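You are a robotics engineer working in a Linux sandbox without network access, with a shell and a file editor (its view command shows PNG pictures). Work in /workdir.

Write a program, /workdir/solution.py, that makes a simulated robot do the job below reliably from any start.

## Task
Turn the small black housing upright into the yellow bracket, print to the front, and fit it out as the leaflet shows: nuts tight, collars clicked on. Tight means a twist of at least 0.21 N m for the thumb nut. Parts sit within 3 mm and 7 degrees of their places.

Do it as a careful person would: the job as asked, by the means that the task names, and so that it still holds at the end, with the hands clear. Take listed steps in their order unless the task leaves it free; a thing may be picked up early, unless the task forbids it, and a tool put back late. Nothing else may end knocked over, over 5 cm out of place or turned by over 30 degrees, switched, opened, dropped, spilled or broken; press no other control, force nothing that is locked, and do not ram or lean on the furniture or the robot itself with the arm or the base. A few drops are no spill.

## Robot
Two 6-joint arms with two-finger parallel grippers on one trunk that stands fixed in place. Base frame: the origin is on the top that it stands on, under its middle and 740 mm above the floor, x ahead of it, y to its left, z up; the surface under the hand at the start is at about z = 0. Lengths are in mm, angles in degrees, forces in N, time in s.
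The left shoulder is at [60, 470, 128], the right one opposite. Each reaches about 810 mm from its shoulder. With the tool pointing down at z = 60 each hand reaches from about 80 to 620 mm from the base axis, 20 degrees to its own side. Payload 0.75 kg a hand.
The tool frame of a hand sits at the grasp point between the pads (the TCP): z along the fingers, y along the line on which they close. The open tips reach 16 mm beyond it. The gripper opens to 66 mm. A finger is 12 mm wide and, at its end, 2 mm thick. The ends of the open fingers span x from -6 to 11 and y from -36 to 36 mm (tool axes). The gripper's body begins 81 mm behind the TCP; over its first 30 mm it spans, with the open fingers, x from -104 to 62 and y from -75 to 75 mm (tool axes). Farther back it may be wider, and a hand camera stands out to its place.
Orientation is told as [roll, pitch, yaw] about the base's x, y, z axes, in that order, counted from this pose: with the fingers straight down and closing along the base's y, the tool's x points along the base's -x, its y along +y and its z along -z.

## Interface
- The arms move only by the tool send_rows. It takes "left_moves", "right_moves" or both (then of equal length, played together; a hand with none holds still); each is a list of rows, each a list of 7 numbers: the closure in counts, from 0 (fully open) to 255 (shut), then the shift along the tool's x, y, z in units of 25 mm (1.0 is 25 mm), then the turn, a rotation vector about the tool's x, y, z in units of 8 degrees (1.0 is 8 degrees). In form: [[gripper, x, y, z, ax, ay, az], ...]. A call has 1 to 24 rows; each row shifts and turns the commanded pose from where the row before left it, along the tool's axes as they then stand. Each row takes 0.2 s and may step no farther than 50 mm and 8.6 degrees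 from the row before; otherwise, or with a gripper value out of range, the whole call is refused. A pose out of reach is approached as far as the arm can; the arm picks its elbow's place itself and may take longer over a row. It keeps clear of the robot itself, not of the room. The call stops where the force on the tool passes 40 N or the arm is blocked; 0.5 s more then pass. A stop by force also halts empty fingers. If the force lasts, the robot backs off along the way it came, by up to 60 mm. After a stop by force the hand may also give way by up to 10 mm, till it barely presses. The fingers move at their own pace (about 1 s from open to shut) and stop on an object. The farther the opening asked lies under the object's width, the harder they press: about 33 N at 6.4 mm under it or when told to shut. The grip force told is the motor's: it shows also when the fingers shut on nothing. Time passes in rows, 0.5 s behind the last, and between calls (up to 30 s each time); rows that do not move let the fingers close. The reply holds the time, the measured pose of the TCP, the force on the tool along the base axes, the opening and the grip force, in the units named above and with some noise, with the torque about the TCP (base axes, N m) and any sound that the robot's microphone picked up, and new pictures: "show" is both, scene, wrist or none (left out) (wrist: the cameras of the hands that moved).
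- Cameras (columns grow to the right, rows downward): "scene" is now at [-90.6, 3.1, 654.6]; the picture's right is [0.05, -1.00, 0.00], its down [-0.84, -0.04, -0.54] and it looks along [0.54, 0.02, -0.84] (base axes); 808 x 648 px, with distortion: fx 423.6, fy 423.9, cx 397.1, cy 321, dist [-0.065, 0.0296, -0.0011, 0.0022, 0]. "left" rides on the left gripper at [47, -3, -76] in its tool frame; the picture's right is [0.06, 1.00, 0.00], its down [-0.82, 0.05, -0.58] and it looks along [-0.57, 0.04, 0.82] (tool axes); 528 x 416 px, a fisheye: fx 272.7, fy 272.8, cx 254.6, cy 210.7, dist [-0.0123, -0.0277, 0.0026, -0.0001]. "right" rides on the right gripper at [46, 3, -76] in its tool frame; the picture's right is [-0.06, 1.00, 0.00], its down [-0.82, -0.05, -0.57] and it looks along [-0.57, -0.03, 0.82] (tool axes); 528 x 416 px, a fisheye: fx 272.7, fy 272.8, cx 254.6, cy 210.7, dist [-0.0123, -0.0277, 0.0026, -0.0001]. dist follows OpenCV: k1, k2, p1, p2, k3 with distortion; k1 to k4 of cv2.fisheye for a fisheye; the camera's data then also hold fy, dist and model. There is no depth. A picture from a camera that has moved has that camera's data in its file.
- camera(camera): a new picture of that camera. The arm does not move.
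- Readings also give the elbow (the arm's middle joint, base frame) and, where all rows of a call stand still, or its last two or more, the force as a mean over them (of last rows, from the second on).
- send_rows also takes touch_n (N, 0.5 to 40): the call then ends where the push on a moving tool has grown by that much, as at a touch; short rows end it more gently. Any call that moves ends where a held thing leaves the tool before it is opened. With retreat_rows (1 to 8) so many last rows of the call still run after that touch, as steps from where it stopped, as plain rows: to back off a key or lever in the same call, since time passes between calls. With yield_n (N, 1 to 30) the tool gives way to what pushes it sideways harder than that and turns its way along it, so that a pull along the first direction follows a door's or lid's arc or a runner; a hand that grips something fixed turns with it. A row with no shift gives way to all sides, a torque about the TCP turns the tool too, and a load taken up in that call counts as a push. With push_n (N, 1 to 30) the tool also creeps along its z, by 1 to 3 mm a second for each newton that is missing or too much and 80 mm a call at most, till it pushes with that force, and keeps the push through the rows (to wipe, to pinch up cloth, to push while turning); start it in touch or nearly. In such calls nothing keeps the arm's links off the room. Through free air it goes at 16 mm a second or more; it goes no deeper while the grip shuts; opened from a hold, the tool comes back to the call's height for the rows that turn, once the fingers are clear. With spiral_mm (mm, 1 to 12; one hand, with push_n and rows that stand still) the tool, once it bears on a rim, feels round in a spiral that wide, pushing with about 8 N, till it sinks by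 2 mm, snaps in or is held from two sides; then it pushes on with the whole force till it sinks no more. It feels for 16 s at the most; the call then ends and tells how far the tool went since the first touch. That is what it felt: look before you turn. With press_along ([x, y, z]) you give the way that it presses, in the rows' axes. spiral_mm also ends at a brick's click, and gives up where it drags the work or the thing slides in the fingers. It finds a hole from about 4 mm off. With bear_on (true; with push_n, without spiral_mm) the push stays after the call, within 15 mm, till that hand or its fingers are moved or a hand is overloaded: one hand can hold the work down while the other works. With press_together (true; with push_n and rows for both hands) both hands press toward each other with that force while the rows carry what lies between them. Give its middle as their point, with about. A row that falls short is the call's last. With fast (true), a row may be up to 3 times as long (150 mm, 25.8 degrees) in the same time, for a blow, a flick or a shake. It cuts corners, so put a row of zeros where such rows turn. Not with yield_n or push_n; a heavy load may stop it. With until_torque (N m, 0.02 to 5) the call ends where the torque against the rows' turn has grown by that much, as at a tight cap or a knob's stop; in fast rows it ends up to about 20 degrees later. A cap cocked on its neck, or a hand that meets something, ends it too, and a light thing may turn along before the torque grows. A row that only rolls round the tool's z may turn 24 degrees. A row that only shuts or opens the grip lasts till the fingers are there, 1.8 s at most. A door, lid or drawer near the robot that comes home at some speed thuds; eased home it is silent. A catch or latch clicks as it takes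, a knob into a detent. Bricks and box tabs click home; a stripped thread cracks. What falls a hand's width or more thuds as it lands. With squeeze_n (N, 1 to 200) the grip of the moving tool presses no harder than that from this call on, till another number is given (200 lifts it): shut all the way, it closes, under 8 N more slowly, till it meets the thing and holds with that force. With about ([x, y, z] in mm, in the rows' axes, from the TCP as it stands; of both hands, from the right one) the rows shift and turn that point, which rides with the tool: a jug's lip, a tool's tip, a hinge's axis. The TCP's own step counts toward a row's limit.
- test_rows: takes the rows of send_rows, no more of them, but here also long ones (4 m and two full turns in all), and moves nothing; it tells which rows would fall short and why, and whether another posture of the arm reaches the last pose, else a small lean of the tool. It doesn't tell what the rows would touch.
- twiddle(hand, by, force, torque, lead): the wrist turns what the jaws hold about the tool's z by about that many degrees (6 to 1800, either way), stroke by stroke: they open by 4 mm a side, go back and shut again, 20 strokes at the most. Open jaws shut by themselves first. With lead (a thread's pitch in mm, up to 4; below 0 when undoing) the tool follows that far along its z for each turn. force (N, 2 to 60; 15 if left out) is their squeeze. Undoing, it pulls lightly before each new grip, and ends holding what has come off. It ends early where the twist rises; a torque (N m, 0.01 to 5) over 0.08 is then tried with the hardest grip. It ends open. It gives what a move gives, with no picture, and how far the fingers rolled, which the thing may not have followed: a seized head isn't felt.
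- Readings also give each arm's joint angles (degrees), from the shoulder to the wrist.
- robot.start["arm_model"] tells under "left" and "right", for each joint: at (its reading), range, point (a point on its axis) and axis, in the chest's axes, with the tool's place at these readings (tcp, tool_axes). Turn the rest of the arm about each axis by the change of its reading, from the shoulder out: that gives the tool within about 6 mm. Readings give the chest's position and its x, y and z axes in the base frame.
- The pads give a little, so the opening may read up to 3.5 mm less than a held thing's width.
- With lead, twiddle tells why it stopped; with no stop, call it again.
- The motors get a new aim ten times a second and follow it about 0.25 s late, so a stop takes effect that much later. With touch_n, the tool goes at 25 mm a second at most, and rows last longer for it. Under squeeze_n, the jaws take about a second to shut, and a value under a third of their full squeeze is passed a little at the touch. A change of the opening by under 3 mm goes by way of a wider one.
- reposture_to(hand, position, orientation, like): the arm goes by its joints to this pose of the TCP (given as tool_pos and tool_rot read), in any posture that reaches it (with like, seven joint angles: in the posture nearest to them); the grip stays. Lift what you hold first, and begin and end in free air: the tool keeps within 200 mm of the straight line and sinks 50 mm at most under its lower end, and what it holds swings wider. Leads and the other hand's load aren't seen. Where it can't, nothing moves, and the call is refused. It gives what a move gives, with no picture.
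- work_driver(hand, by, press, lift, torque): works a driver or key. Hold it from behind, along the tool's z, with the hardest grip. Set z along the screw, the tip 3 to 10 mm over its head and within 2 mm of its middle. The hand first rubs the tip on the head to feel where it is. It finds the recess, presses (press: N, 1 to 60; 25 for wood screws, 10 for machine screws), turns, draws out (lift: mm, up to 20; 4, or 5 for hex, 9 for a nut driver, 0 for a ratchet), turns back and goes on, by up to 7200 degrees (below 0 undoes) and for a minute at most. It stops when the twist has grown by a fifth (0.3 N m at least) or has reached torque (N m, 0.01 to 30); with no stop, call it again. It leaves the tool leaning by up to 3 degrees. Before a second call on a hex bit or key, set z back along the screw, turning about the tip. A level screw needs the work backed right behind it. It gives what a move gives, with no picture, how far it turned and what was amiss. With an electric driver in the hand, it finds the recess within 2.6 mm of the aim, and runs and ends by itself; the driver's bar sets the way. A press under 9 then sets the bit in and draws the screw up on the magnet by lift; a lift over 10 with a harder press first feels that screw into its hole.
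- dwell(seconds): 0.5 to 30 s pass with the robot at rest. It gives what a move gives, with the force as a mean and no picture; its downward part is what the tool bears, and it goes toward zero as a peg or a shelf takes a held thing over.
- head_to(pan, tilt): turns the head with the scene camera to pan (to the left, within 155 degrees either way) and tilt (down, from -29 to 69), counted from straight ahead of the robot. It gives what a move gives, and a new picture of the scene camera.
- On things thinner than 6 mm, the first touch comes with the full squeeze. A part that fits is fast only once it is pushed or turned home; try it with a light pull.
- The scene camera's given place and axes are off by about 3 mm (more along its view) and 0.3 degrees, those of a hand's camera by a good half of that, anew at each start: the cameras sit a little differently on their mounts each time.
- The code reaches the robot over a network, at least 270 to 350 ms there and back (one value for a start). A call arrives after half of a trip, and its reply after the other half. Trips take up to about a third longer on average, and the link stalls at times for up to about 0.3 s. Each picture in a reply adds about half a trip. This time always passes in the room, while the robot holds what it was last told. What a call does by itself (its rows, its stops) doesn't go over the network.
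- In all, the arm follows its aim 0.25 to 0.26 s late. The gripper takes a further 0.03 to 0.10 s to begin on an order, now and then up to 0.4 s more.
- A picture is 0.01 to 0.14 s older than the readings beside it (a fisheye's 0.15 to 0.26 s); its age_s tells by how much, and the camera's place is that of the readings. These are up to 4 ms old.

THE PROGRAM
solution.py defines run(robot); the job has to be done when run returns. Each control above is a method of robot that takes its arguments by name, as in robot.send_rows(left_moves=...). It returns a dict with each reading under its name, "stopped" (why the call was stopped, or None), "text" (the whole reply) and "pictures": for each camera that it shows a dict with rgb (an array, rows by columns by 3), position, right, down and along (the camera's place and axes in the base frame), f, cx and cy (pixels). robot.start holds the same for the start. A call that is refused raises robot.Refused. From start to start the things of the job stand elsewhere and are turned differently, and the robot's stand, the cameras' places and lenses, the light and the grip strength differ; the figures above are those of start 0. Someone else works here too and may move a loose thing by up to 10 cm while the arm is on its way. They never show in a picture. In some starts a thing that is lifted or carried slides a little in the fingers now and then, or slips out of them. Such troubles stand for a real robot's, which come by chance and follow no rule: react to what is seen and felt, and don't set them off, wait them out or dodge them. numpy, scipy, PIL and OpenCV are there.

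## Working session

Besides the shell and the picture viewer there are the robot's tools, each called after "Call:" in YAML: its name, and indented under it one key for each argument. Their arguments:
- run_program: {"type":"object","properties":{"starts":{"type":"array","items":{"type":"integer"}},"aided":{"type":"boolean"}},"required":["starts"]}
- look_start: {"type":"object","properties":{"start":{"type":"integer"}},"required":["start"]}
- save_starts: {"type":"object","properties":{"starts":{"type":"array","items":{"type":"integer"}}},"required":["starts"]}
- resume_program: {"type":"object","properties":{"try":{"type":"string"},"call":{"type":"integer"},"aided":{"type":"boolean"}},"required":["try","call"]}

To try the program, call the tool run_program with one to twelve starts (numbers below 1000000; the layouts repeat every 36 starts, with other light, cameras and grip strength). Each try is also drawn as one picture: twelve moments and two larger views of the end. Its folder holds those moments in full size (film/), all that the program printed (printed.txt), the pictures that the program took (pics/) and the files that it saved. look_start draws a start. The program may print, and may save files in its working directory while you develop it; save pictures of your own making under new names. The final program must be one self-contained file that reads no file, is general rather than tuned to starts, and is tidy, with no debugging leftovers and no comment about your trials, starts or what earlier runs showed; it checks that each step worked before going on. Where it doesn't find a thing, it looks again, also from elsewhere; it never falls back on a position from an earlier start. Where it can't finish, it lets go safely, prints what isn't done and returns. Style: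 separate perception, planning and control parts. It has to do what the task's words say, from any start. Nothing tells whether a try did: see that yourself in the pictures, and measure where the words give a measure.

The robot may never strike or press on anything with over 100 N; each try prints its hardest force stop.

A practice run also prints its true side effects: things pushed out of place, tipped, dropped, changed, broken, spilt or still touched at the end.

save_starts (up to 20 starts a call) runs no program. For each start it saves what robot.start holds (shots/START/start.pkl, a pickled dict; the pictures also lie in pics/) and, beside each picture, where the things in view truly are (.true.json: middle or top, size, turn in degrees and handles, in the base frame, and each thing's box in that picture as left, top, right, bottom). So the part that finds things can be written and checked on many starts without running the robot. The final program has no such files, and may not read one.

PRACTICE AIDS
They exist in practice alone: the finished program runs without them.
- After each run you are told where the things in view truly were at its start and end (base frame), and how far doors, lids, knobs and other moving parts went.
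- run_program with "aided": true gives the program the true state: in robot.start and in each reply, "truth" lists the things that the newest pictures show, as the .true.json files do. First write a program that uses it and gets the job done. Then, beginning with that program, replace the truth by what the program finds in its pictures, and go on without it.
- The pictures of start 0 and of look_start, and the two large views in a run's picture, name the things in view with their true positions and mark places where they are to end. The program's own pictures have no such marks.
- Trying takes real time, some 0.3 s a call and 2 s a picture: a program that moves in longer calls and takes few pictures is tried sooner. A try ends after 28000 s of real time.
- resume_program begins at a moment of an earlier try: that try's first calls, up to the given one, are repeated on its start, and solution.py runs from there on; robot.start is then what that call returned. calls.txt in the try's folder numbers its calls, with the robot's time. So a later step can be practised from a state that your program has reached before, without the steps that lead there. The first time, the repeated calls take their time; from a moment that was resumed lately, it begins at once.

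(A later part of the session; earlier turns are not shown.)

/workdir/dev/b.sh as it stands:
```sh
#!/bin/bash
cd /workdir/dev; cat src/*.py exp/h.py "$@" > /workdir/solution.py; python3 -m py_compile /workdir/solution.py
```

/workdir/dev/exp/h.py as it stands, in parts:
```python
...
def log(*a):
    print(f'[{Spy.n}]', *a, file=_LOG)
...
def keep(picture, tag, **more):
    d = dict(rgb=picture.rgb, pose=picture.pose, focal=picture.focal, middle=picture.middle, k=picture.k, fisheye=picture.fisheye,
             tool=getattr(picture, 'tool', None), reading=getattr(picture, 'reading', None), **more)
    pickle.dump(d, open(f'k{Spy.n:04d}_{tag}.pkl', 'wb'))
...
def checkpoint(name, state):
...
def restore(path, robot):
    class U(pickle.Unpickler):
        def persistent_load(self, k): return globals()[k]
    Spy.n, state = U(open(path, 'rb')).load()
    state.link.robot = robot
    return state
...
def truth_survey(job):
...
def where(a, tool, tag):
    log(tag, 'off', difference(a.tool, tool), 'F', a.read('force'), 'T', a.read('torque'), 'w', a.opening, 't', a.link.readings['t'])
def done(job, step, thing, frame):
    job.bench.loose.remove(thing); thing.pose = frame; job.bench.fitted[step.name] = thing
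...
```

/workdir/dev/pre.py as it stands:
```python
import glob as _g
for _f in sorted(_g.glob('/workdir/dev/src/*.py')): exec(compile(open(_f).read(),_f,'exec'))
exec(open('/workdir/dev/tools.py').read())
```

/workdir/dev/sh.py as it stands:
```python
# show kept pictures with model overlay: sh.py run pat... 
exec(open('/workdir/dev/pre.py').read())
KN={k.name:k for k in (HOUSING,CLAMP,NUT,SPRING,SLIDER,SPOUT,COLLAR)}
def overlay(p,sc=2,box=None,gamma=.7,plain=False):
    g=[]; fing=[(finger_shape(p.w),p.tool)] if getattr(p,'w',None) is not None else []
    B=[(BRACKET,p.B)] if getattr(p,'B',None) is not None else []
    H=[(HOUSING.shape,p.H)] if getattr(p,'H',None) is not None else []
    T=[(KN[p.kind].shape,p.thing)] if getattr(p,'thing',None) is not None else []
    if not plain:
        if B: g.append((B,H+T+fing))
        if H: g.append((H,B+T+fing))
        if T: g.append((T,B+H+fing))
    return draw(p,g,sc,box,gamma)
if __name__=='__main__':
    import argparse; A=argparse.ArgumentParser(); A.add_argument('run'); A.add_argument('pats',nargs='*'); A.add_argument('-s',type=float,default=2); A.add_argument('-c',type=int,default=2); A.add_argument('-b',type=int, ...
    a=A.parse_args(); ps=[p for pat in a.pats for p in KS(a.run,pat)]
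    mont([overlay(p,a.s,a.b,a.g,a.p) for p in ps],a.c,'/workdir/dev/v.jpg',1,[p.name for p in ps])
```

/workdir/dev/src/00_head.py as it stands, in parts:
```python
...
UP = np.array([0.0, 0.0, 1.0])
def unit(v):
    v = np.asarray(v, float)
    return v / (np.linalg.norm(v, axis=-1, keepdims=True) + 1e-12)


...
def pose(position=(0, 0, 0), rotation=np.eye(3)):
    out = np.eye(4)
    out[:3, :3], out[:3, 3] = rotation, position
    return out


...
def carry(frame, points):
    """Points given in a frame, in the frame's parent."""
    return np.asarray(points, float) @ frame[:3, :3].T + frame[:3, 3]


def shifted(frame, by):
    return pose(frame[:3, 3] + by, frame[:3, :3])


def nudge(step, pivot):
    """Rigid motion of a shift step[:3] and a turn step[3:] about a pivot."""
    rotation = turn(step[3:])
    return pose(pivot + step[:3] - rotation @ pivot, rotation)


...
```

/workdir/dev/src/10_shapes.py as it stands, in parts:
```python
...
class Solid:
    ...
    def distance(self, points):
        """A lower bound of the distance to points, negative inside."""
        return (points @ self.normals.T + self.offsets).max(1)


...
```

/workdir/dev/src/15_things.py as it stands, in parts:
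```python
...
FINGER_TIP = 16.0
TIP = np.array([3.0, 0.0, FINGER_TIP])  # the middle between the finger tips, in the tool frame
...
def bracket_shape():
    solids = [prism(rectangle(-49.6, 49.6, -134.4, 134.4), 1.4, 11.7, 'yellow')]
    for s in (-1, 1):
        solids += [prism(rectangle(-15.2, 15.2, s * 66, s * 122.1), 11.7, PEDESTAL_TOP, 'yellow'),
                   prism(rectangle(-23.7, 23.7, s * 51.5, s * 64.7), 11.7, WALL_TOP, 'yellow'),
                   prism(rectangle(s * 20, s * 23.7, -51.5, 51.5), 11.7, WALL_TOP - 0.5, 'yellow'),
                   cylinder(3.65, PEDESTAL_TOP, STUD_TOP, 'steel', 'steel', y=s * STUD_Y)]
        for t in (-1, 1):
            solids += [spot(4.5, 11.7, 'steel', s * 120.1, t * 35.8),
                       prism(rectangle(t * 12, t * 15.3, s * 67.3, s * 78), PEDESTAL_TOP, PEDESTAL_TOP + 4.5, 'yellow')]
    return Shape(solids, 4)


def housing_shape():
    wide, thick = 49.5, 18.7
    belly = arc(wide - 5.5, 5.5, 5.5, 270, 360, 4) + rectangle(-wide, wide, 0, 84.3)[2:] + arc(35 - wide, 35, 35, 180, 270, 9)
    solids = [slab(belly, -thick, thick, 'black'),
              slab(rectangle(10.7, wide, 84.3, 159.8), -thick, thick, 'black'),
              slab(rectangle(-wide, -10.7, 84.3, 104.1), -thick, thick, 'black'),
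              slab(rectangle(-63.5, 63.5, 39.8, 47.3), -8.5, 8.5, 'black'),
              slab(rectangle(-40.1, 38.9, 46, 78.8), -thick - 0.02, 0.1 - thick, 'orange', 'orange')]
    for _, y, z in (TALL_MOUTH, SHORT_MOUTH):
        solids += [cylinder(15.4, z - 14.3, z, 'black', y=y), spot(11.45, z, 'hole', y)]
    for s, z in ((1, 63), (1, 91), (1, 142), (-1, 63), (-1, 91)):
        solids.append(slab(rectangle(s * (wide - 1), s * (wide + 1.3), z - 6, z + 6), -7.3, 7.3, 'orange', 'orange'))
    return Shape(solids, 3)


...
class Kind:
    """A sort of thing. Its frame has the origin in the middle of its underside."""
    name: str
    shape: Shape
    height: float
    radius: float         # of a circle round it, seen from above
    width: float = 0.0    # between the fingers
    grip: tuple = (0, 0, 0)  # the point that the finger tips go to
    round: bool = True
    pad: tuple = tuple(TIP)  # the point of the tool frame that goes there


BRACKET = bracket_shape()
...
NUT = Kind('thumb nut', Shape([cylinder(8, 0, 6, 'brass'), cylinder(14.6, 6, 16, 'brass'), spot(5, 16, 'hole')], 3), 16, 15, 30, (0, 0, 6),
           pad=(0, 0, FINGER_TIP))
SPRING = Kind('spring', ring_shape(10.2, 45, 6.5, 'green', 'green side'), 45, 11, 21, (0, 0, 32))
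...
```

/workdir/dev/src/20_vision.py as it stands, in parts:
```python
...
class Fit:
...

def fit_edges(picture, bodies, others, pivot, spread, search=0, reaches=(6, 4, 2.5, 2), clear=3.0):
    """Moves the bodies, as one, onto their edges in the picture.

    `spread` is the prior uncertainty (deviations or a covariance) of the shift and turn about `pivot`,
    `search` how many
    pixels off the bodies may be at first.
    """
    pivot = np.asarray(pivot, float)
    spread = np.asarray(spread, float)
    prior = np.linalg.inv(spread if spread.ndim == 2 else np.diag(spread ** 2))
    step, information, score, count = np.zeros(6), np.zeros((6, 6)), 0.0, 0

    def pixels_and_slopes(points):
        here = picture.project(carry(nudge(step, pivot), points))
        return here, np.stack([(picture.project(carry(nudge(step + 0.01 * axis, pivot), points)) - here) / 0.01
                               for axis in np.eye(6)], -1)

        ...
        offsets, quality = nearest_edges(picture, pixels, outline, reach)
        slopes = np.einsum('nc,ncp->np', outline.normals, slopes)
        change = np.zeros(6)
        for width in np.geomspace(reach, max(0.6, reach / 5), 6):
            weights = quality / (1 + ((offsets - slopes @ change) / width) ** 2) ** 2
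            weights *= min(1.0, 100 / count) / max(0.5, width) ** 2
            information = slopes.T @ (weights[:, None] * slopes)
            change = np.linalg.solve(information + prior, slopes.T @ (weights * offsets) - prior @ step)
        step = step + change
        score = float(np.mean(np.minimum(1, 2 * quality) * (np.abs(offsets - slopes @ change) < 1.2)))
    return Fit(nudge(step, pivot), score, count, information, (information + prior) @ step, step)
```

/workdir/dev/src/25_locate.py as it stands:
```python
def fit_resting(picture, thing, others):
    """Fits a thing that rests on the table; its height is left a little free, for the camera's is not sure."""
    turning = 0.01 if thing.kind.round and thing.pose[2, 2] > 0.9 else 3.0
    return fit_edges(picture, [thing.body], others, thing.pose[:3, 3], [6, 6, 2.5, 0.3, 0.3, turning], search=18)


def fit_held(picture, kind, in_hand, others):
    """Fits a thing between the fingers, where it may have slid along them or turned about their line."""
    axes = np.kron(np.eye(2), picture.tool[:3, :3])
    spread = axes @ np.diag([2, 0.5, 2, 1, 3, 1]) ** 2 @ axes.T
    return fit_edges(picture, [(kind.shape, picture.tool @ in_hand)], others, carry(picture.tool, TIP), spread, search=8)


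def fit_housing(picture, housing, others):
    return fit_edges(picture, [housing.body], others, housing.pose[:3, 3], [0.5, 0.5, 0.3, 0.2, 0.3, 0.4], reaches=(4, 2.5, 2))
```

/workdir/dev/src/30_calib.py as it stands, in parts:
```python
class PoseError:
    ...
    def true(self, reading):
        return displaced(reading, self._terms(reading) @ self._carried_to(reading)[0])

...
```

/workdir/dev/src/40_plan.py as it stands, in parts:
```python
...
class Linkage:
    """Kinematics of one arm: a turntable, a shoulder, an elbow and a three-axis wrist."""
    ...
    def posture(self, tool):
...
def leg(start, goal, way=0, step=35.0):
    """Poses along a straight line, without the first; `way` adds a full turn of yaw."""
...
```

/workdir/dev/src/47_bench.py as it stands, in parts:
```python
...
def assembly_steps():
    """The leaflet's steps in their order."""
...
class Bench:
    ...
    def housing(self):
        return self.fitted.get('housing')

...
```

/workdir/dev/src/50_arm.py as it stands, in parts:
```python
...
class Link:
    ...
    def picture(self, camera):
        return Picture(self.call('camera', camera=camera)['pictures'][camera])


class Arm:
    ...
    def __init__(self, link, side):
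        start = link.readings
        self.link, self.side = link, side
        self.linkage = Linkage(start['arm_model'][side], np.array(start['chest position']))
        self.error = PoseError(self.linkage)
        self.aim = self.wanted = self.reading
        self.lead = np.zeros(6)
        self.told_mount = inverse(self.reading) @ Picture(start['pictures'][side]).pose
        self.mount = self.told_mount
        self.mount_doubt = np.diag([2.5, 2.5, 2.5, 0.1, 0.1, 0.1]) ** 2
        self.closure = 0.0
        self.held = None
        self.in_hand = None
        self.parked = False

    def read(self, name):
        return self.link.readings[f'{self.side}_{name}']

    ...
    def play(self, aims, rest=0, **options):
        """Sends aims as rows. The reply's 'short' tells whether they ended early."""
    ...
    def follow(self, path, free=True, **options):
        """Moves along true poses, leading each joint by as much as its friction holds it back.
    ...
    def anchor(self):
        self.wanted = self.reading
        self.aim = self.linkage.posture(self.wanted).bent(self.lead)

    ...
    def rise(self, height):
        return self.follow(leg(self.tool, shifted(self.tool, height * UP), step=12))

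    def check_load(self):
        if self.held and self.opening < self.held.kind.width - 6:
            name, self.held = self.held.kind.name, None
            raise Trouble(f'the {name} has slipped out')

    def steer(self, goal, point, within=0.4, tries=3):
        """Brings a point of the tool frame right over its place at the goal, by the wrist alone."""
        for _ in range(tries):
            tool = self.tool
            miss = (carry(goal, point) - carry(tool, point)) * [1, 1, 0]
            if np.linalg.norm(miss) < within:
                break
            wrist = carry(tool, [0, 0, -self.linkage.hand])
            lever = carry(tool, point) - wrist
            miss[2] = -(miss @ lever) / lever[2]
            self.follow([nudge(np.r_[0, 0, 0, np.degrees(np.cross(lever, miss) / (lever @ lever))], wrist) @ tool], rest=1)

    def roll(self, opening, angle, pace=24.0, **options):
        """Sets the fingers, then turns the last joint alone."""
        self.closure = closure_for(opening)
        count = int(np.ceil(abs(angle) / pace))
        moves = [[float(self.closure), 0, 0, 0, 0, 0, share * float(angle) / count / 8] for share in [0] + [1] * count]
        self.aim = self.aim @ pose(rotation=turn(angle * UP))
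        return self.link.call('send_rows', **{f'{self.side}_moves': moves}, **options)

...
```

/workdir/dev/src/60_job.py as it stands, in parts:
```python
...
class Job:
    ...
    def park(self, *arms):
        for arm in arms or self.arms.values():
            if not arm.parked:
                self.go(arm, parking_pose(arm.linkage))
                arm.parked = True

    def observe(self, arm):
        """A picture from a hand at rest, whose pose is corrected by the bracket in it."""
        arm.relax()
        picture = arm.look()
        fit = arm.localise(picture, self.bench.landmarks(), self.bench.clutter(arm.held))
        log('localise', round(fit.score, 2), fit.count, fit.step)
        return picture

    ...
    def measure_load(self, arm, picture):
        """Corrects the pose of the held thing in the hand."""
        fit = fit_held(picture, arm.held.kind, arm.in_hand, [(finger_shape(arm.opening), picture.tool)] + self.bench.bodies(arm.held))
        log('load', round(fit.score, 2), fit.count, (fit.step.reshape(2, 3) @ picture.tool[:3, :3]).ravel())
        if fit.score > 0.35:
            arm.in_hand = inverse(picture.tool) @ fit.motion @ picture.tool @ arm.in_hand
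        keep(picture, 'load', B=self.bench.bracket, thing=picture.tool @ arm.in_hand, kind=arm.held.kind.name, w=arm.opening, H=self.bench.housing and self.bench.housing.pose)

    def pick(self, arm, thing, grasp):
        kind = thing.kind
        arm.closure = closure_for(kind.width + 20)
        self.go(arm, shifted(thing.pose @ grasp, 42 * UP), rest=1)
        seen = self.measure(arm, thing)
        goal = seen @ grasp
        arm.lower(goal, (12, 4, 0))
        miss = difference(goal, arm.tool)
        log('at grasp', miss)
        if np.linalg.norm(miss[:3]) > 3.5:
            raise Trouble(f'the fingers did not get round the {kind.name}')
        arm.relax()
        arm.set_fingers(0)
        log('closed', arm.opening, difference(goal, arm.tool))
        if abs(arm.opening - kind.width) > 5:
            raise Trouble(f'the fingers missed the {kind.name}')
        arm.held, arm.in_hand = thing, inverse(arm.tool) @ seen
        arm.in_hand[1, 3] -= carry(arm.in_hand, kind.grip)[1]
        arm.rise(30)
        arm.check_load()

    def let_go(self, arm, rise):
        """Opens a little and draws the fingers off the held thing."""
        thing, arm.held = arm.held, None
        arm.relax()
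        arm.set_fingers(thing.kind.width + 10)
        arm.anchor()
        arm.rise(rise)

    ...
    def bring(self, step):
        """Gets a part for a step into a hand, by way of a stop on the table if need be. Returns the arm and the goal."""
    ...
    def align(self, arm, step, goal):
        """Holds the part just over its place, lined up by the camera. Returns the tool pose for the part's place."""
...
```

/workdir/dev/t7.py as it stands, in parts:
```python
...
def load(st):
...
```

View /workdir/dev/v.jpg

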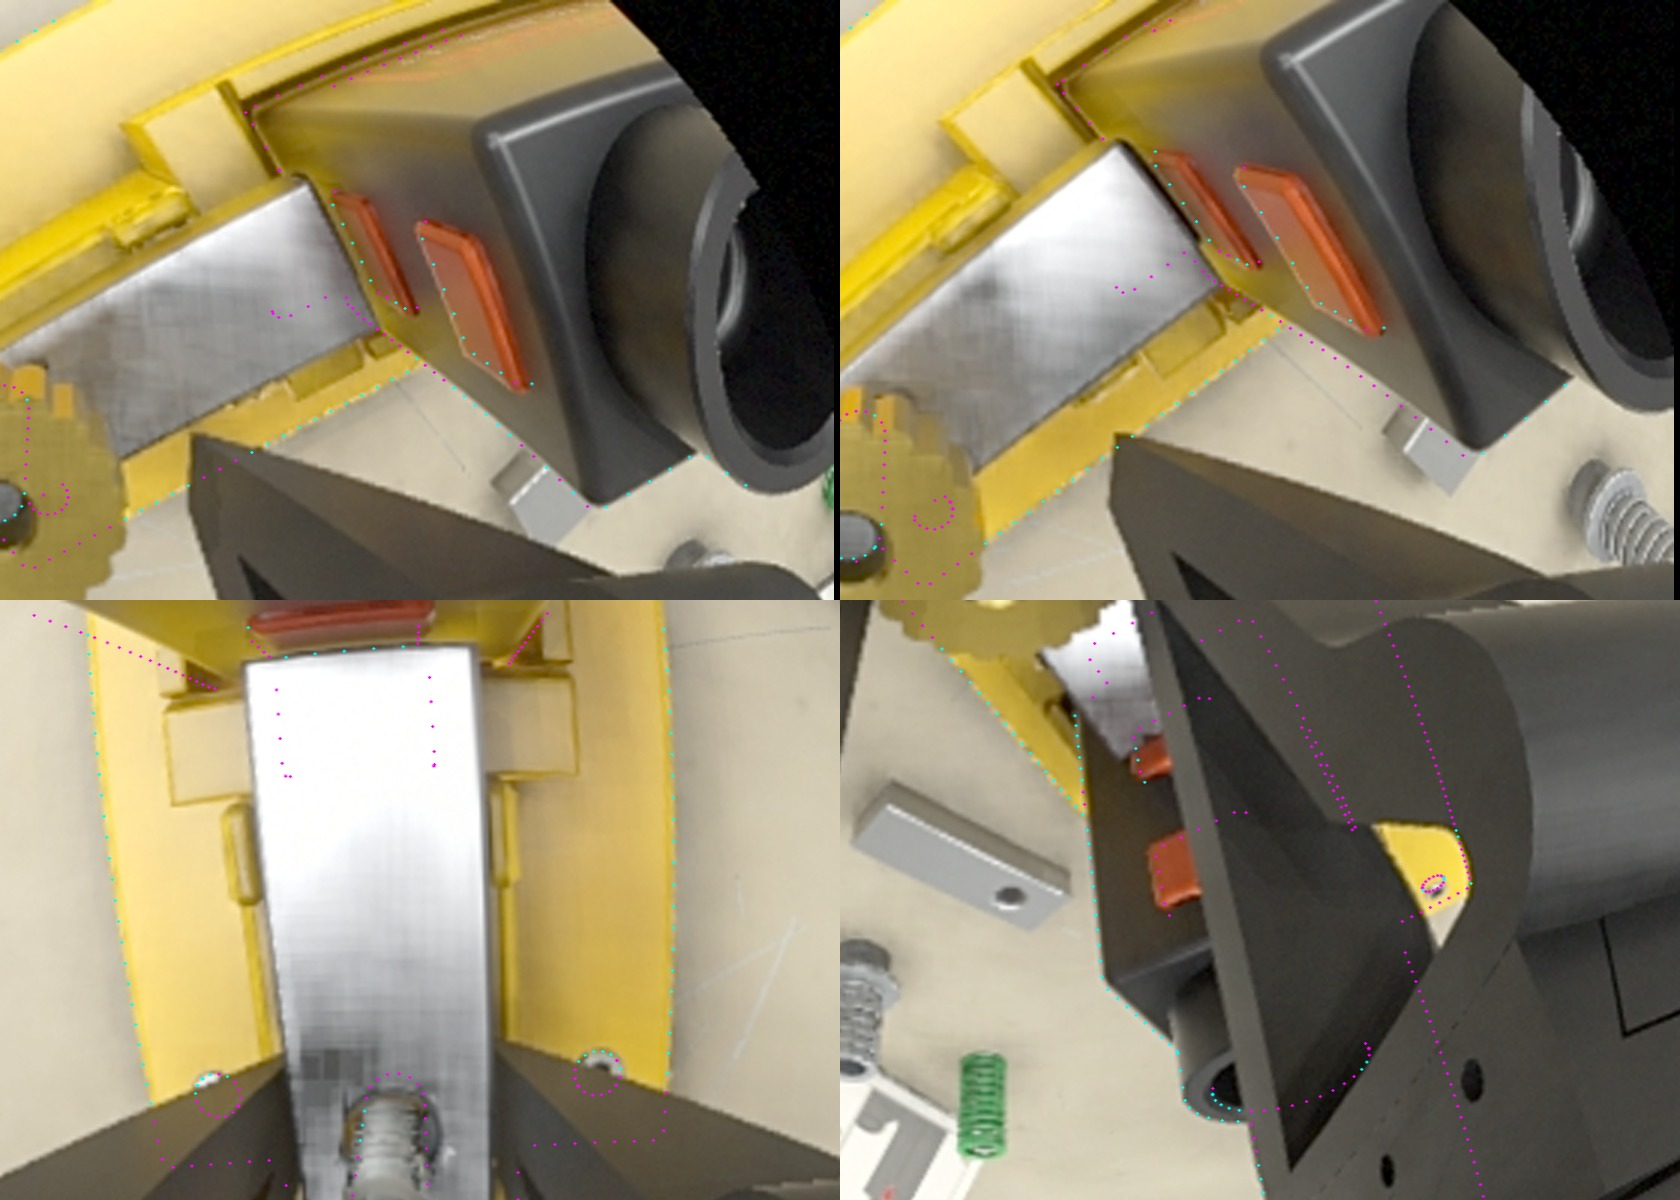

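```bash
cd /workdir/dev; python3 - <<'E'
s=open('src/20_vision.py').read()
s=s.replace('''def fit_edges(picture, bodies, others, pivot, spread, search=0, reaches=(6, 4, 2.5, 2), clear=3.0):
    """Moves the bodies, as one, onto their edges in the picture.

    `spread` is the prior uncertainty (deviations or a covariance) of the shift and turn about `pivot`,
    `search` how many
    pixels off the bodies may be at first.
    """
    pivot = np.asarray(pivot, float)
''','''def fit_edges(picture, bodies, others, pivot, spread, search=0, reaches=(6, 4, 2.5, 2), clear=3.0, depth_doubt=0.0):
    """Moves the bodies, as one, onto their edges in the picture.

    `spread` is the prior uncertainty (deviations or a covariance) of the shift and turn about `pivot`,
    `search` how many pixels off the bodies may be at first, and `depth_doubt` how well at best their
    apparent size tells their distance.
    """
    pivot = np.asarray(pivot, float)
    sight = np.r_[depth_doubt * unit(pivot - picture.pose[:3, 3]), 0, 0, 0]
''')
s=s.replace('''        step = step + change
        score = float(np.mean(np.minimum(1, 2 * quality) * (np.abs(offsets - slopes @ change) < 1.2)))
    return Fit(nudge(step, pivot), score, count, information, (information + prior) @ step, step)
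''','''        step = step + change
        score = float(np.mean(np.minimum(1, 2 * quality) * (np.abs(offsets - slopes @ change) < 1.2)))
    soften = np.linalg.inv(np.eye(6) + information @ np.outer(sight, sight))
    information, evidence = soften @ information, soften @ (information + prior) @ step
    step = np.linalg.solve(information + prior, evidence)
    return Fit(nudge(step, pivot), score, count, information, evidence, step)
''')
open('src/20_vision.py','w').write(s)
open('src/25_locate.py','w').write('''def fit_resting(picture, thing, others):
    """Fits a thing that rests on the table; its height is left a little free, for the camera's is not sure."""
    turning = 0.01 if thing.kind.round and thing.pose[2, 2] > 0.9 else 3.0
    return fit_edges(picture, [thing.body], others, thing.pose[:3, 3], [6, 6, 1.5, 0.3, 0.3, turning], search=18,
                     depth_doubt=1.5 * thing.kind.depth_doubt)


def fit_held(picture, kind, in_hand, others):
    """Fits a thing between the fingers, where it may have slid along them or turned about their line."""
    axes = np.kron(np.eye(2), picture.tool[:3, :3])
    for spread in ([1.0, 0.3, 1.0, 0.5, 1.5, 0.5], [3, 0.4, 4, 0.7, 6, 0.7]):
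        fit = fit_edges(picture, [(kind.shape, picture.tool @ in_hand)], others, carry(picture.tool, TIP),
                        axes @ np.diag(np.square(spread)) @ axes.T, search=4 * spread[2], depth_doubt=kind.depth_doubt)
        if fit.score > 0.5 and np.linalg.norm(axes.T @ fit.step / spread) < 2.5:
            break
    return fit


def fit_housing(picture, housing, others):
    return fit_edges(picture, [housing.body], others, housing.pose[:3, 3], [0.5, 0.5, 0.3, 0.2, 0.3, 0.4], reaches=(4, 2.5, 2))


''')
s=open('src/15_things.py').read()
s=s.replace("""# the point of the tool frame that goes there
""","""# the point of the tool frame that goes there
    depth_doubt: float = 1.2  # how well its size in a hand's picture tells its distance
""").replace("pad=(0, 0, FINGER_TIP))","pad=(0, 0, FINGER_TIP), depth_doubt=3.0)").replace("PEDESTAL_TOP + 4.5","PEDESTAL_TOP + 5.5").replace("s * (wide + 1.3)","s * (wide + 1.8)")
open('src/15_things.py','w').write(s)

s=open('src/50_arm.py').read()
a=s.index("    def steer("); b=s.index("    def roll(")
s=s[:a]+'''    def swung(self, tool, point, by):
        """A tool pose turned about the wrist, whose joints have the least play, so that a point moves sideways."""
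        wrist = carry(tool, [0, 0, -self.linkage.hand])
        lever = carry(tool, point) - wrist
        by = np.r_[by[:2], -(by[:2] @ lever[:2]) / lever[2]]
        return nudge(np.r_[0, 0, 0, np.degrees(np.cross(lever, by) / (lever @ lever))], wrist) @ tool

    def miss(self, goal, point):
        """What a point of the tool frame still has to go to its place at the goal."""
        return carry(goal, point) - carry(self.tool, point)

    def steer(self, goal, point, within=0.4):
        """Brings a point of the tool frame right over its place at the goal."""
        for _ in range(3):
            if np.linalg.norm(self.miss(goal, point)[:2]) > within:
                self.follow([self.swung(self.tool, point, self.miss(goal, point))], rest=1)

    def feel_down(self, goal, point, rims, twist=0.0, home=2.5):
        """Sinks in small steps to a goal, and circles lightly where it lands on a rim. Returns the height left.

        `rims` are the heights at which it may land; it counts as home when stopped within `home` of the goal.
        """
        aim, free_lag = self.error.true(self.wanted), 2.0
        while True:
            before = -self.miss(goal, point)[2]
            step = float(np.clip(min(before - rim if before > rim - 4 else np.inf for rim in (*rims, 0)) - 2, 2, 9))
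            aim = shifted(aim, -step * UP)
            if before > max(rims) + 1:
                aim = self.swung(aim, point, 0.7 * self.miss(goal, point))
            self.follow(leg(self.error.true(self.wanted), aim, step=5), free=False, rest=1)
            self.check_load()
            height = -self.miss(goal, point)[2]
            lag = carry(self.tool, point)[2] - carry(aim, point)[2]
            log('feel', round(height, 1), 'lag', round(lag, 1), self.miss(goal, point)[:2], 'F', self.read('force'))
            if before - height > 0.6 * step:
                free_lag = lag
            if height < -home:
                return height
            if lag > free_lag + 2.5:
                if height < home or not self.wiggle(aim, point, twist):
                    return height
                aim = self.swung(aim, point, carry(self.tool, point) - carry(aim, point))

    def wiggle(self, aim, point, twist):
        """Circles about an aim, wider and wider, until the hand sinks."""
        top = carry(self.tool, point)[2]
        for radius in (1.0, 1.8, 2.6, 3.4):
            path = [self.swung(nudge(np.r_[0, 0, 0, twist * radius * np.sin(2 * a) * UP], carry(aim, point)) @ aim, point,
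                               radius * np.array([np.cos(a), np.sin(a)])) for a in np.radians(np.arange(0, 391, 30))]
            self.follow(path + [aim], free=False, rest=1)
            log('wiggle', radius, round(top - carry(self.tool, point)[2], 1), carry(self.tool, point) - carry(aim, point), 'F', self.read('force'))
            if top - carry(self.tool, point)[2] > 1.5:
                return True
        return False

'''+s[b:]
s=s.replace("self.in_hand = None\n","self.in_hand = self.as_gripped = None\n")
open('src/50_arm.py','w').write(s)

s=open('src/60_job.py').read()
s=s.replace("fit_held(picture, arm.held.kind, arm.in_hand,","fit_held(picture, arm.held.kind, arm.as_gripped,").replace("fit.motion @ picture.tool @ arm.in_hand","fit.motion @ picture.tool @ arm.as_gripped")
s=s.replace("        arm.rise(30)\n","        arm.as_gripped = arm.in_hand\n        arm.rise(30)\n")
open('src/60_job.py','w').write(s)
E
cat > exp/x9.py <<'E'
def put(job, step, rims, twist=0, home=2.5, off=(0,0,0)):
    arm, goal = job.bring(step); thing = arm.held
    tool = job.align(arm, step, goal)
    checkpoint(step.name.replace(' ', '_') + '_over', job)
    h = arm.feel_down(shifted(tool, off), carry(arm.in_hand, step.point), rims, twist, home); log('LEFT', h)
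    job.measure_load(arm, job.observe(arm))
    checkpoint(step.name.replace(' ', '_') + '_down', job)
    return arm, thing, goal, tool, h
def release(job, step, arm, thing, goal):
    done(job, step, thing, goal); job.let_go(arm, thing.kind.height - thing.kind.grip[2] + 25)
    keep(job.observe(arm), 'after', B=job.bench.bracket, H=job.bench.housing.pose, w=arm.opening)
    job.park(); truth_survey(job)
    checkpoint(step.name.replace(' ', '_'), job)
def experiment(robot):
    job = restore('/workdir/runs/011_start0/cp_housing.pkl', robot); steps = assembly_steps()
    job.bench.housing.pose = job.bench.bracket @ steps[0].place
    for i, rims, twist, home in ((1, (29.5, 5.5), 2, 2.5), (5, (24,), 0, 1), (6, (6,), 0, 2.5), (7, (14,), 0, 2.5), (8, (14,), 0, 2.5), (9, (48, 30, 15), 0, 2.5)):
        step = steps[i]
        arm, thing, goal, tool, h = put(job, step, rims, twist, home)
        if h > 3 and i != 9: break
        if i == 9:
            for n in (10, 20, 30): arm.play([], rest=6, push_n=n); where(arm, tool, 'pushed')
            arm.anchor()
        release(job, step, arm, thing, goal)
E
./b.sh exp/x9.py
```

```text
(no output)
```

Call:
resume_program:
  try: "011_start0"
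  call: 72
  aided: true

```text
start 0: the program ran to its end; ended at 364 s after 144 calls; force stops 0; side effects: guide spout0 is still touched; picture: runs/015_start0/film.png
truly, at the start (base frame, mm): small black housing middle [348.0, 332.0, 19.0], turned -86.0 degrees; green spring middle [472.0, 182.0, 23.0], turned 52.0 degrees; white slider middle [194.0, 165.0, 7.0], turned -53.0 degrees; toe clamp middle [397.0, 63.0, 6.0], turned 110.0 degrees; grey hose spout middle [182.0, -120.0, 25.0], turned -46.0 degrees; toe clamp middle [527.0, -281.0, 6.0], turned 19.0 degrees; grey hose spout middle [464.0, 91.0, 25.0], turned 99.0 degrees; thumb nut middle [181.0, -223.0, 8.0], turned 100.0 degrees; orange collar middle [346.0, -143.0, 10.0], turned -87.0 degrees; thumb nut middle [270.0, -254.0, 8.0], turned 48.0 degrees; orange collar middle [297.0, -338.0, 10.0], turned -133.0 degrees; leaflet middle [611.0, 41.0, 133.0], turned -89.0 degrees
truly, at the end (base frame, mm): small black housing middle [305.0, 51.0, 99.0], turned -90.0 degrees; white slider middle [306.0, 80.0, 189.0], turned -42.0 degrees; toe clamp middle [397.0, 63.0, 6.0], turned 110.0 degrees; grey hose spout middle [305.0, 23.0, 161.0], turned -60.0 degrees; toe clamp middle [305.0, -37.0, 66.0], turned -90.0 degrees; grey hose spout middle [464.0, 91.0, 25.0], turned 99.0 degrees; thumb nut middle [181.0, -223.0, 8.0], turned 100.0 degrees; orange collar middle [346.0, -143.0, 10.0], turned -87.0 degrees; thumb nut middle [270.0, -254.0, 8.0], turned 48.0 degrees; orange collar middle [297.0, -338.0, 10.0], turned -133.0 degrees; leaflet middle [611.0, 41.0, 133.0], turned -89.0 degrees
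```

```bash
cd /workdir/runs/015_start0; cut -c1-260 log.txt | grep -v "localise\|CHECKP\|at grasp\|hover" | head -130
```

```text
[72] PLAN right toe clamp [ 527. -281.    0.] [('right', array([0., 0., 0.]), array([301.6, -37.6,  59.5]), 15)]
[76] measure toe clamp 0.86 112 [-4.5 -0.9 -1.   0.  -0.  -0.6]
[81] closed 21.6 [-0.2  1.6  1.9  0.2 -0.4 -0. ]
[85] load 0.91 90 [ 0.1  0.2 -0.5 -0.  -2.4  0.7]
[89] load 0.88 90 [ 0.2  0.1 -0.6 -0.  -0.5  0.5]
[91] steered [ -0.1  -0.3 -32.5]
[92] feel 30.7 lag 0.2 [-0.8 -0.2] F [-0.1, -0.1, 1.4]
[93] feel 28.0 lag -0.5 [ 0.5 -0.2] F [0.9, 0.4, 0.9]
[94] feel 26.9 lag 0.4 [ 0.6 -0.4] F [0.6, -3.3, 2.0]
[95] feel 26.6 lag 2.1 [ 0.1 -0.3] F [0.3, -2.4, 9.6]
[96] wiggle 1.0 2.2 [ 0.1 -0.6 -0.1] F [-2.0, -3.5, -2.0]
[97] feel 17.7 lag 2.3 [0.2 0.8] F [1.2, 0.2, 0.4]
[98] feel 8.6 lag 2.1 [0.1 0.8] F [-0.3, -2.1, 1.3]
[99] feel 5.8 lag 1.3 [-0.1  0.7] F [0.9, -3.1, 1.6]
[100] feel 3.6 lag 1.1 [-0.4  0.7] F [0.0, -3.9, 1.8]
[101] feel 0.9 lag 0.4 [-0.4  0.8] F [0.6, -1.2, 2.1]
[102] feel -0.6 lag 0.9 [-0.6  0.8] F [0.3, -1.4, 0.9]
[103] feel -1.5 lag 2.0 [-0.7  0.6] F [-0.8, -4.4, 6.8]
[104] feel -1.9 lag 3.6 [-1.   0.6] F [-0.5, -3.4, 8.9]
[104] LEFT -1.9185264296654054
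[106] load 0.81 79 [ 0.   0.2 -0.5  0.  -0.4  0.6]
[113] TRUTH [('ousing', [305.0, 51.0, 99.0], -90.0, 0), (' clamp', [306.0, -36.0, 66.0], -90.0, 0)]
[113] PLAN spring [472. 182.   0.] [('left', array([-90., -12.,   0.]), array([301.7,  79.8, 162. ]), 6)]
[116] measure spring 0.87 109 [-3.7 -1.8  0.1 -0.  -0.1 -0. ]
[121] closed 19.7 [-0.3  0.   2.   0.   0.1  0.3]
[125] load 0.76 88 [ 0.6 -0.1  0.2 -0.6 -1.8  0.1]
[125] housing 0.52 257 [ 0.   0.3 -0.1 -0.1 -0.3  0.3]
[129] load 0.76 87 [ 0.4 -0.1  0.4 -0.4 -1.4  0.1]
[129] housing 0.5 207 [ 0.2  0.1 -0.   0.  -0.1  0.1]
[131] steered [ -0.2  -0.2 -26.4]
[132] feel 25.2 lag 0.8 [-0.2  0.1] F [2.8, -4.9, 1.7]
[133] feel 23.6 lag 1.2 [0.  0.3] F [3.5, -4.6, 1.5]
[134] feel 22.0 lag 1.7 [0.1 0. ] F [2.5, -4.4, 1.7]
[135] feel 21.5 lag 3.2 [-0.   0.8] F [2.5, -3.5, 1.7]
[136] feel 18.6 lag 2.3 [-0.   0.7] F [2.4, -2.9, 1.0]
[137] feel 9.9 lag 2.6 [-0.3  1.2] F [3.9, -3.9, 1.1]
[138] feel 2.2 lag 2.7 [0.1 1.2] F [1.9, -3.5, 0.6]
[139] feel -0.3 lag 2.2 [-0.  1.] F [2.2, -2.8, 0.8]
[140] feel -1.1 lag 3.5 [1.2 1.7] F [2.3, -3.1, 1.0]
[140] LEFT -1.0503504693116952
[142] load 0.69 60 [ 0.9 -0.1 -0.  -0.  -1.  -0. ]
[149] TRUTH [('ousing', [305.0, 51.0, 99.0], -90.0, 0), ('spring', [306.0, 81.0, 135.0], 26.0, 0), (' clamp', [305.0, -36.0, 66.0], -90.0, 0)]
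[149] PLAN slider [194. 165.   0.] [('left', array([-15.,   0.,   0.]), array([300.6,  80.4, 179.9]), 12)]
[152] measure slider 0.78 66 [-2.4  0.  -0.4 -0.   0.  -0. ]
[157] closed 20.8 [ 0.9  0.5  0.5 -0.1  0.3 -0. ]
[161] load 0.52 47 [ 1.3 -0.2  1.4 -0.3 -1.5 -0. ]
[161] housing 0.51 137 [ 0.1  0.2 -0.  -0.   0.  -0. ]
[165] load 0.72 45 [ 1.4 -0.2  1.  -0.2 -1.4  0. ]
[165] housing 0.48 118 [ 0.2  0.3 -0.   0.1 -0.1  0.2]
[169] steered [ 0.6 -0.7 -9.2]
[170] feel 9.1 lag 1.9 [-0.   1.5] F [3.5, -3.8, 0.9]
[171] feel 5.8 lag 0.6 [-0.   1.3] F [3.7, -4.7, 2.0]
[172] feel 3.6 lag 0.3 [-0.3  0.3] F [3.2, -4.6, 1.4]
[173] feel 3.4 lag 2.1 [-0.4  0.4] F [2.8, -5.7, 2.4]
[174] feel 2.8 lag 3.5 [-0.4  0. ] F [3.4, -4.6, 4.0]
[175] wiggle 1.0 -0.3 [-0.5 -0.2  3.8] F [1.2, -1.1, 0.3]
[176] wiggle 1.8 0.5 [-1.4 -0.2  3.1] F [2.6, -5.4, 2.5]
[177] wiggle 2.6 -1.1 [-2.5  0.1  4.6] F [-0.7, 1.3, -2.7]
[178] wiggle 3.4 0.9 [-2.   0.1  2.7] F [-0.5, 0.5, -2.7]
[178] LEFT 2.775543668932073
[180] load 0.69 16 [ 3.5 -0.3  5.4 -0.2 -3.  -0. ]
[187] TRUTH [('ousing', [305.0, 51.0, 99.0], -90.0, 0), ('slider', [306.0, 80.0, 189.0], -42.0, 29), (' clamp', [305.0, -37.0, 66.0], -90.0, 0)]
[187] PLAN short spout [ 182. -120.    0.] [('right', array([120., -12.,   0.]), array([301.5,  20.2, 116.4]), 5)]
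[190] measure hose spout 0.77 129 [-3.1 -2.6 -0.8  0.2 -0.2  0. ]
[195] closed 19.5 [-0.1  0.3 -0.3 -0.2  0.3  0.4]
[199] load 0.75 102 [ 0.6  0.1  0.5  0.1 -1.1 -0. ]
[199] housing 0.4 170 [-0.  -0.3  0.   0.1 -0.2 -0.2]
[203] load 0.71 103 [ 0.6  0.1  0.5  0.2 -1.1 -0. ]
[203] housing 0.37 161 [ 0.1 -0.3 -0.1  0.1 -0.3 -0.2]
[207] steered [ -0.6  -1.  -16.2]
[208] feel 13.5 lag -0.6 [ 0.1 -1. ] F [2.4, 5.6, 0.5]
[209] feel 13.7 lag 1.6 [ 0.6 -0.6] F [0.5, 1.1, -0.9]
[210] feel 14.5 lag 4.4 [ 0.6 -0.4] F [0.5, 1.1, -1.0]
[211] wiggle 1.0 -0.4 [-1.7 -1.3  4.7] F [-1.0, -1.9, -2.6]
[212] wiggle 1.8 -2.1 [-1.2 -0.9  6.4] F [-0.6, 0.0, -0.7]
[213] wiggle 2.6 -1.9 [-0.4 -0.2  6.3] F [-0.6, -0.3, -1.2]
[214] wiggle 3.4 -2.4 [-1.2 -0.2  6.8] F [0.0, -0.9, -1.3]
[214] LEFT 14.450871364746178
[216] load 0.72 102 [ 0.6  0.1  0.5  0.2 -1.1 -0. ]
```

```bash
cd /workdir/dev; cat > ja.py <<'E'
exec(open('/workdir/dev/pre.py').read())
def table(run,lo,hi,st=0):
    D=pickle.load(open(glob.glob(f'/workdir/runs/{run}*/calls.pkl')[0],'rb'))['aims']
    s=pickle.load(open(f'/workdir/shots/{st}/start.pkl','rb'))
    L={h:Linkage(s['arm_model'][h],np.array(s['chest position'])) for h in('left','right')}; prev=None
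    for a in D:
        if lo<=a['n']<=hi:
            P=L[a['side']].posture(a['reading']); qa=L[a['side']].posture(a['aim']).joints
            J=np.vstack([np.cross(P.axes,a['reading'][:3,3]-P.points).T/1000,P.axes.T]); tau=J.T@np.r_[a['F'],a['T']]
            f=lambda v,w=5,d=2:' '.join(f'{x:{w}.{d}f}' for x in v)
            print(a['n'],'dq',f(P.joints-prev) if prev is not None else f(P.joints,5,0),'| e',f(qa-P.joints),'| tau',f(tau[:5],4,1),'| Fz %.1f z %.1f'%(a['F'][2],a['reading'][2,3]))
            prev=P.joints
if __name__=='__main__':
    for k in range(2,len(sys.argv),2): table(sys.argv[1],int(sys.argv[k]),int(sys.argv[k+1])); print()
E
python3 ja.py 015 90 105 166 178 200 214
```

```text
90 dq    60    26    75     1    77   147 | e  0.18  0.66 -0.17 -0.13 -0.14  0.73 | tau -0.2  1.0  2.2 -0.1  1.2 | Fz -2.0 z 111.1
91 dq  0.02  0.15 -0.15  0.14 -0.03  0.09 | e  0.08  0.80 -0.20  0.13 -0.14 -0.03 | tau -0.6  0.6  1.9 -0.3  1.3 | Fz -0.8 z 110.6
92 dq -0.04  0.09  0.20 -0.09 -0.35  0.07 | e  0.15  0.95  0.41  0.15 -0.12  0.02 | tau  0.0 -0.6 -0.3  0.0  0.1 | Fz 1.4 z 108.8
93 dq -0.01  0.03  0.48  0.31 -0.43  0.01 | e  0.16  1.01  0.19  0.01  0.09 -0.07 | tau -0.3 -0.3 -0.4 -0.1 -0.1 | Fz 0.9 z 106.1
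94 dq  0.02  0.07  0.09  0.00 -0.17  0.02 | e  0.14  1.02  0.34  0.01 -0.08 -0.11 | tau -1.0 -0.8  0.1 -0.4  0.6 | Fz 2.0 z 105.0
95 dq -0.01 -0.00  0.06 -0.09 -0.11  0.01 | e  0.15  1.11  0.53  0.10 -0.30 -0.14 | tau -0.7 -4.4 -2.1 -0.3  0.6 | Fz 9.6 z 104.7
96 dq  0.09  0.23  0.05 -0.27  0.15 -0.04 | e  0.05  0.62  0.32  0.38 -0.13  0.04 | tau -0.0  1.0  1.6 -0.1  0.7 | Fz -2.0 z 102.5
97 dq -0.06  0.10  1.16  0.08 -1.57  0.00 | e  0.11  1.22  0.38  0.03 -0.25  0.03 | tau -0.5 -0.1 -0.2 -0.2 -0.0 | Fz 0.4 z 95.8
98 dq -0.05  0.51  0.97  0.09 -1.43 -0.10 | e  0.16  1.18  0.41 -0.04 -0.29  0.04 | tau -0.4 -0.4  0.3 -0.2  0.5 | Fz 1.3 z 86.6
99 dq  0.01  0.27  0.11 -0.06 -0.30  0.13 | e  0.14  1.03  0.51  0.02 -0.32 -0.11 | tau -1.2 -0.5  0.3 -0.5  0.6 | Fz 1.6 z 83.8
100 dq -0.01  0.21  0.08 -0.06 -0.21  0.00 | e  0.15  0.93  0.64  0.08 -0.43 -0.13 | tau -0.9 -0.6  0.6 -0.4  0.8 | Fz 1.8 z 81.6
101 dq -0.03  0.07  0.43  0.06 -0.58 -0.06 | e  0.19  0.98  0.41  0.03 -0.18 -0.09 | tau -0.6 -0.8 -0.2 -0.3  0.3 | Fz 2.1 z 78.9
102 dq -0.04  0.05  0.21  0.06 -0.35 -0.06 | e  0.23  1.04  0.40 -0.02 -0.15 -0.04 | tau -0.4 -0.2  0.2 -0.2  0.3 | Fz 0.9 z 77.4
103 dq  0.00  0.10  0.02  0.00 -0.11  0.00 | e  0.23  1.06  0.59 -0.02 -0.36 -0.06 | tau -0.7 -3.1 -0.8 -0.2  0.8 | Fz 6.8 z 76.5
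104 dq  0.01  0.01  0.07 -0.09 -0.13  0.04 | e  0.21  1.18  0.72  0.07 -0.55 -0.12 | tau -0.6 -4.2 -1.7 -0.2  0.5 | Fz 8.9 z 76.1
105 dq  0.00 -0.01 -0.01 -0.00  0.02  0.00 | e  0.00  0.01  0.01  0.00 -0.02 -0.00 | tau -0.3  1.2  1.5 -0.1  0.6 | Fz -2.3 z 76.2

166 dq   -58    23    60    -1    98     3 | e -0.17 -1.43  0.74  0.33 -0.49 -0.00 | tau  0.3 -0.2 -1.6  0.1 -1.3 | Fz 1.7 z 216.6
167 dq -0.01 -0.27  0.48  0.21 -0.12  0.02 | e -0.07 -0.66 -0.13 -0.06  0.37 -0.17 | tau -0.4  0.0 -1.3 -0.2 -1.1 | Fz 1.1 z 216.3
168 dq -0.00 -0.10  0.17 -0.21 -0.15 -0.03 | e -0.08 -0.83  0.19 -0.09 -0.24 -0.16 | tau  0.1  0.3 -0.4  0.0 -0.5 | Fz 0.0 z 216.3
169 dq  0.00  0.01 -0.09 -0.00  0.08 -0.00 | e -0.08 -0.94  0.45 -0.03 -0.49 -0.14 | tau  0.2  0.9  0.7  0.1  0.1 | Fz -2.0 z 216.7
170 dq -0.06 -0.03  0.06 -0.03 -0.63  0.05 | e -0.01 -0.96  0.77  0.02 -0.13 -0.19 | tau  0.4  0.1 -1.0  0.2 -0.9 | Fz 0.9 z 216.6
171 dq  0.01 -0.04  0.70  0.01 -0.56  0.02 | e -0.02 -0.97  0.53  0.33  0.25 -0.17 | tau  0.3 -0.3 -1.5  0.1 -1.1 | Fz 2.0 z 213.3
172 dq -0.01 -0.14  0.66  0.21 -0.43 -0.08 | e -0.01 -0.87  0.33  0.12  0.27 -0.10 | tau  0.1 -0.1 -1.3  0.0 -1.0 | Fz 1.4 z 211.0
173 dq  0.01 -0.07  0.16 -0.01 -0.18  0.02 | e -0.02 -0.84  0.63  0.12  0.04 -0.12 | tau -0.3 -0.5 -1.7 -0.2 -1.2 | Fz 2.4 z 210.8
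174 dq -0.02 -0.28  0.55  0.09 -0.47 -0.01 | e  0.01 -0.60  0.53  0.02  0.11 -0.13 | tau  0.2 -1.3 -2.1  0.1 -1.0 | Fz 4.0 z 210.2
175 dq -0.05 -0.17  0.21  0.01  0.16 -0.06 | e  0.06 -0.43  0.32 -0.26  0.31 -0.05 | tau  0.2 -0.1 -0.5  0.1 -0.4 | Fz 0.3 z 210.5
176 dq  0.01 -0.02  0.18 -0.20 -0.06 -0.21 | e  0.05 -0.41  0.13 -0.06  0.37  0.20 | tau -0.3 -0.6 -1.7 -0.1 -1.1 | Fz 2.5 z 209.7
177 dq -0.11 -0.18 -0.03 -0.00  0.21 -0.01 | e  0.16 -0.23  0.16 -0.06  0.16  0.25 | tau  0.1  1.0  1.0  0.1  0.2 | Fz -2.7 z 211.3
178 dq  0.05  0.02  0.35  0.00 -0.37  0.06 | e  0.11 -0.25 -0.19 -0.06  0.53  0.21 | tau -0.1  1.1  0.8 -0.0  0.0 | Fz -2.7 z 209.3

200 dq    65    33    49    -2    86     3 | e -0.01  1.36 -0.69 -0.23  0.70  0.00 | tau  0.2 -0.6 -0.9  0.0 -0.6 | Fz 1.2 z 191.1
201 dq -0.01  0.24 -0.05 -0.15  0.03  0.30 | e  0.01  0.90  0.87 -0.15 -0.82  0.06 | tau -0.2  0.7  1.1 -0.1  0.8 | Fz -1.6 z 189.1
202 dq  0.03  0.07  0.00 -0.01 -0.17  0.03 | e -0.03 -0.07 -0.00  0.01  0.17 -0.03 | tau  0.5  0.1 -0.7  0.1 -0.7 | Fz 0.3 z 188.5
204 dq  0.02  0.04  1.19 -0.01 -1.33  0.06 | e  0.02  0.11 -0.12  0.02  0.43 -0.29 | tau  0.2 -0.6 -1.4  0.0 -1.0 | Fz 1.7 z 182.0
205 dq  0.02 -0.10  0.28  0.14  0.51 -0.01 | e  0.01  0.23  0.08 -0.10 -0.13 -0.14 | tau  0.1  0.6  0.6  0.1  0.2 | Fz -1.4 z 180.9
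206 dq -0.02  0.00 -0.08 -0.21 -0.52 -0.09 | e  0.04  0.11  0.44 -0.09 -0.21 -0.04 | tau  0.1  0.2  0.4  0.0  0.4 | Fz -0.4 z 181.7
207 dq  0.04  0.05 -0.10 -0.02 -0.15  0.04 | e -0.01  0.06  0.46  0.12  0.06 -0.19 | tau -0.2 -0.5 -0.6 -0.1 -0.3 | Fz 1.2 z 181.9
208 dq -0.02 -0.07  0.64  0.21 -0.48 -0.03 | e  0.04 -0.58  0.23 -0.15  0.05 -0.09 | tau  0.2  0.1 -1.1  0.0 -1.2 | Fz 0.5 z 179.1
209 dq -0.02 -0.04  0.01  0.09  0.12  0.06 | e  0.06 -1.04  0.71 -0.24 -0.50 -0.12 | tau -0.0  0.5  0.0 -0.0 -0.3 | Fz -0.9 z 179.3
210 dq -0.00 -0.17  0.15 -0.01 -0.08 -0.00 | e  0.06 -0.93  1.05 -0.23 -0.85 -0.08 | tau -0.0  0.6  0.1 -0.0 -0.2 | Fz -1.0 z 180.1
211 dq  0.02 -0.46  0.72 -0.01 -0.25  0.03 | e  0.04 -0.45  0.32 -0.12 -0.24 -0.11 | tau  0.0  1.2  1.2  0.0  0.4 | Fz -2.6 z 180.5
212 dq -0.01 -0.02 -0.26 -0.03  0.08  0.08 | e  0.05 -0.41  0.57 -0.09 -0.32 -0.20 | tau  0.3  0.3  0.2  0.1 -0.0 | Fz -0.7 z 182.2
213 dq  0.03 -0.11  0.25 -0.16 -0.44 -0.23 | e  0.02 -0.29  0.31  0.07  0.12  0.03 | tau  0.2  0.5  0.4  0.1  0.0 | Fz -1.2 z 182.1
214 dq -0.02 -0.07  0.02  0.21  0.04 -0.04 | e  0.04 -0.20  0.28 -0.14  0.08  0.08 | tau -0.2  0.6  0.5 -0.1  0.1 | Fz -1.3 z 182.6
```

```bash
cd /workdir/dev; python3 sh.py 015 0129 0165 0180 0203 0146_after 0184_after -s 2 -c 3 -b 120 40 400 320 -g 0.6; ls ../runs/015_start0 | grep after
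```

```text
k0111_after.pkl
k0147_after.pkl
k0185_after.pkl
```

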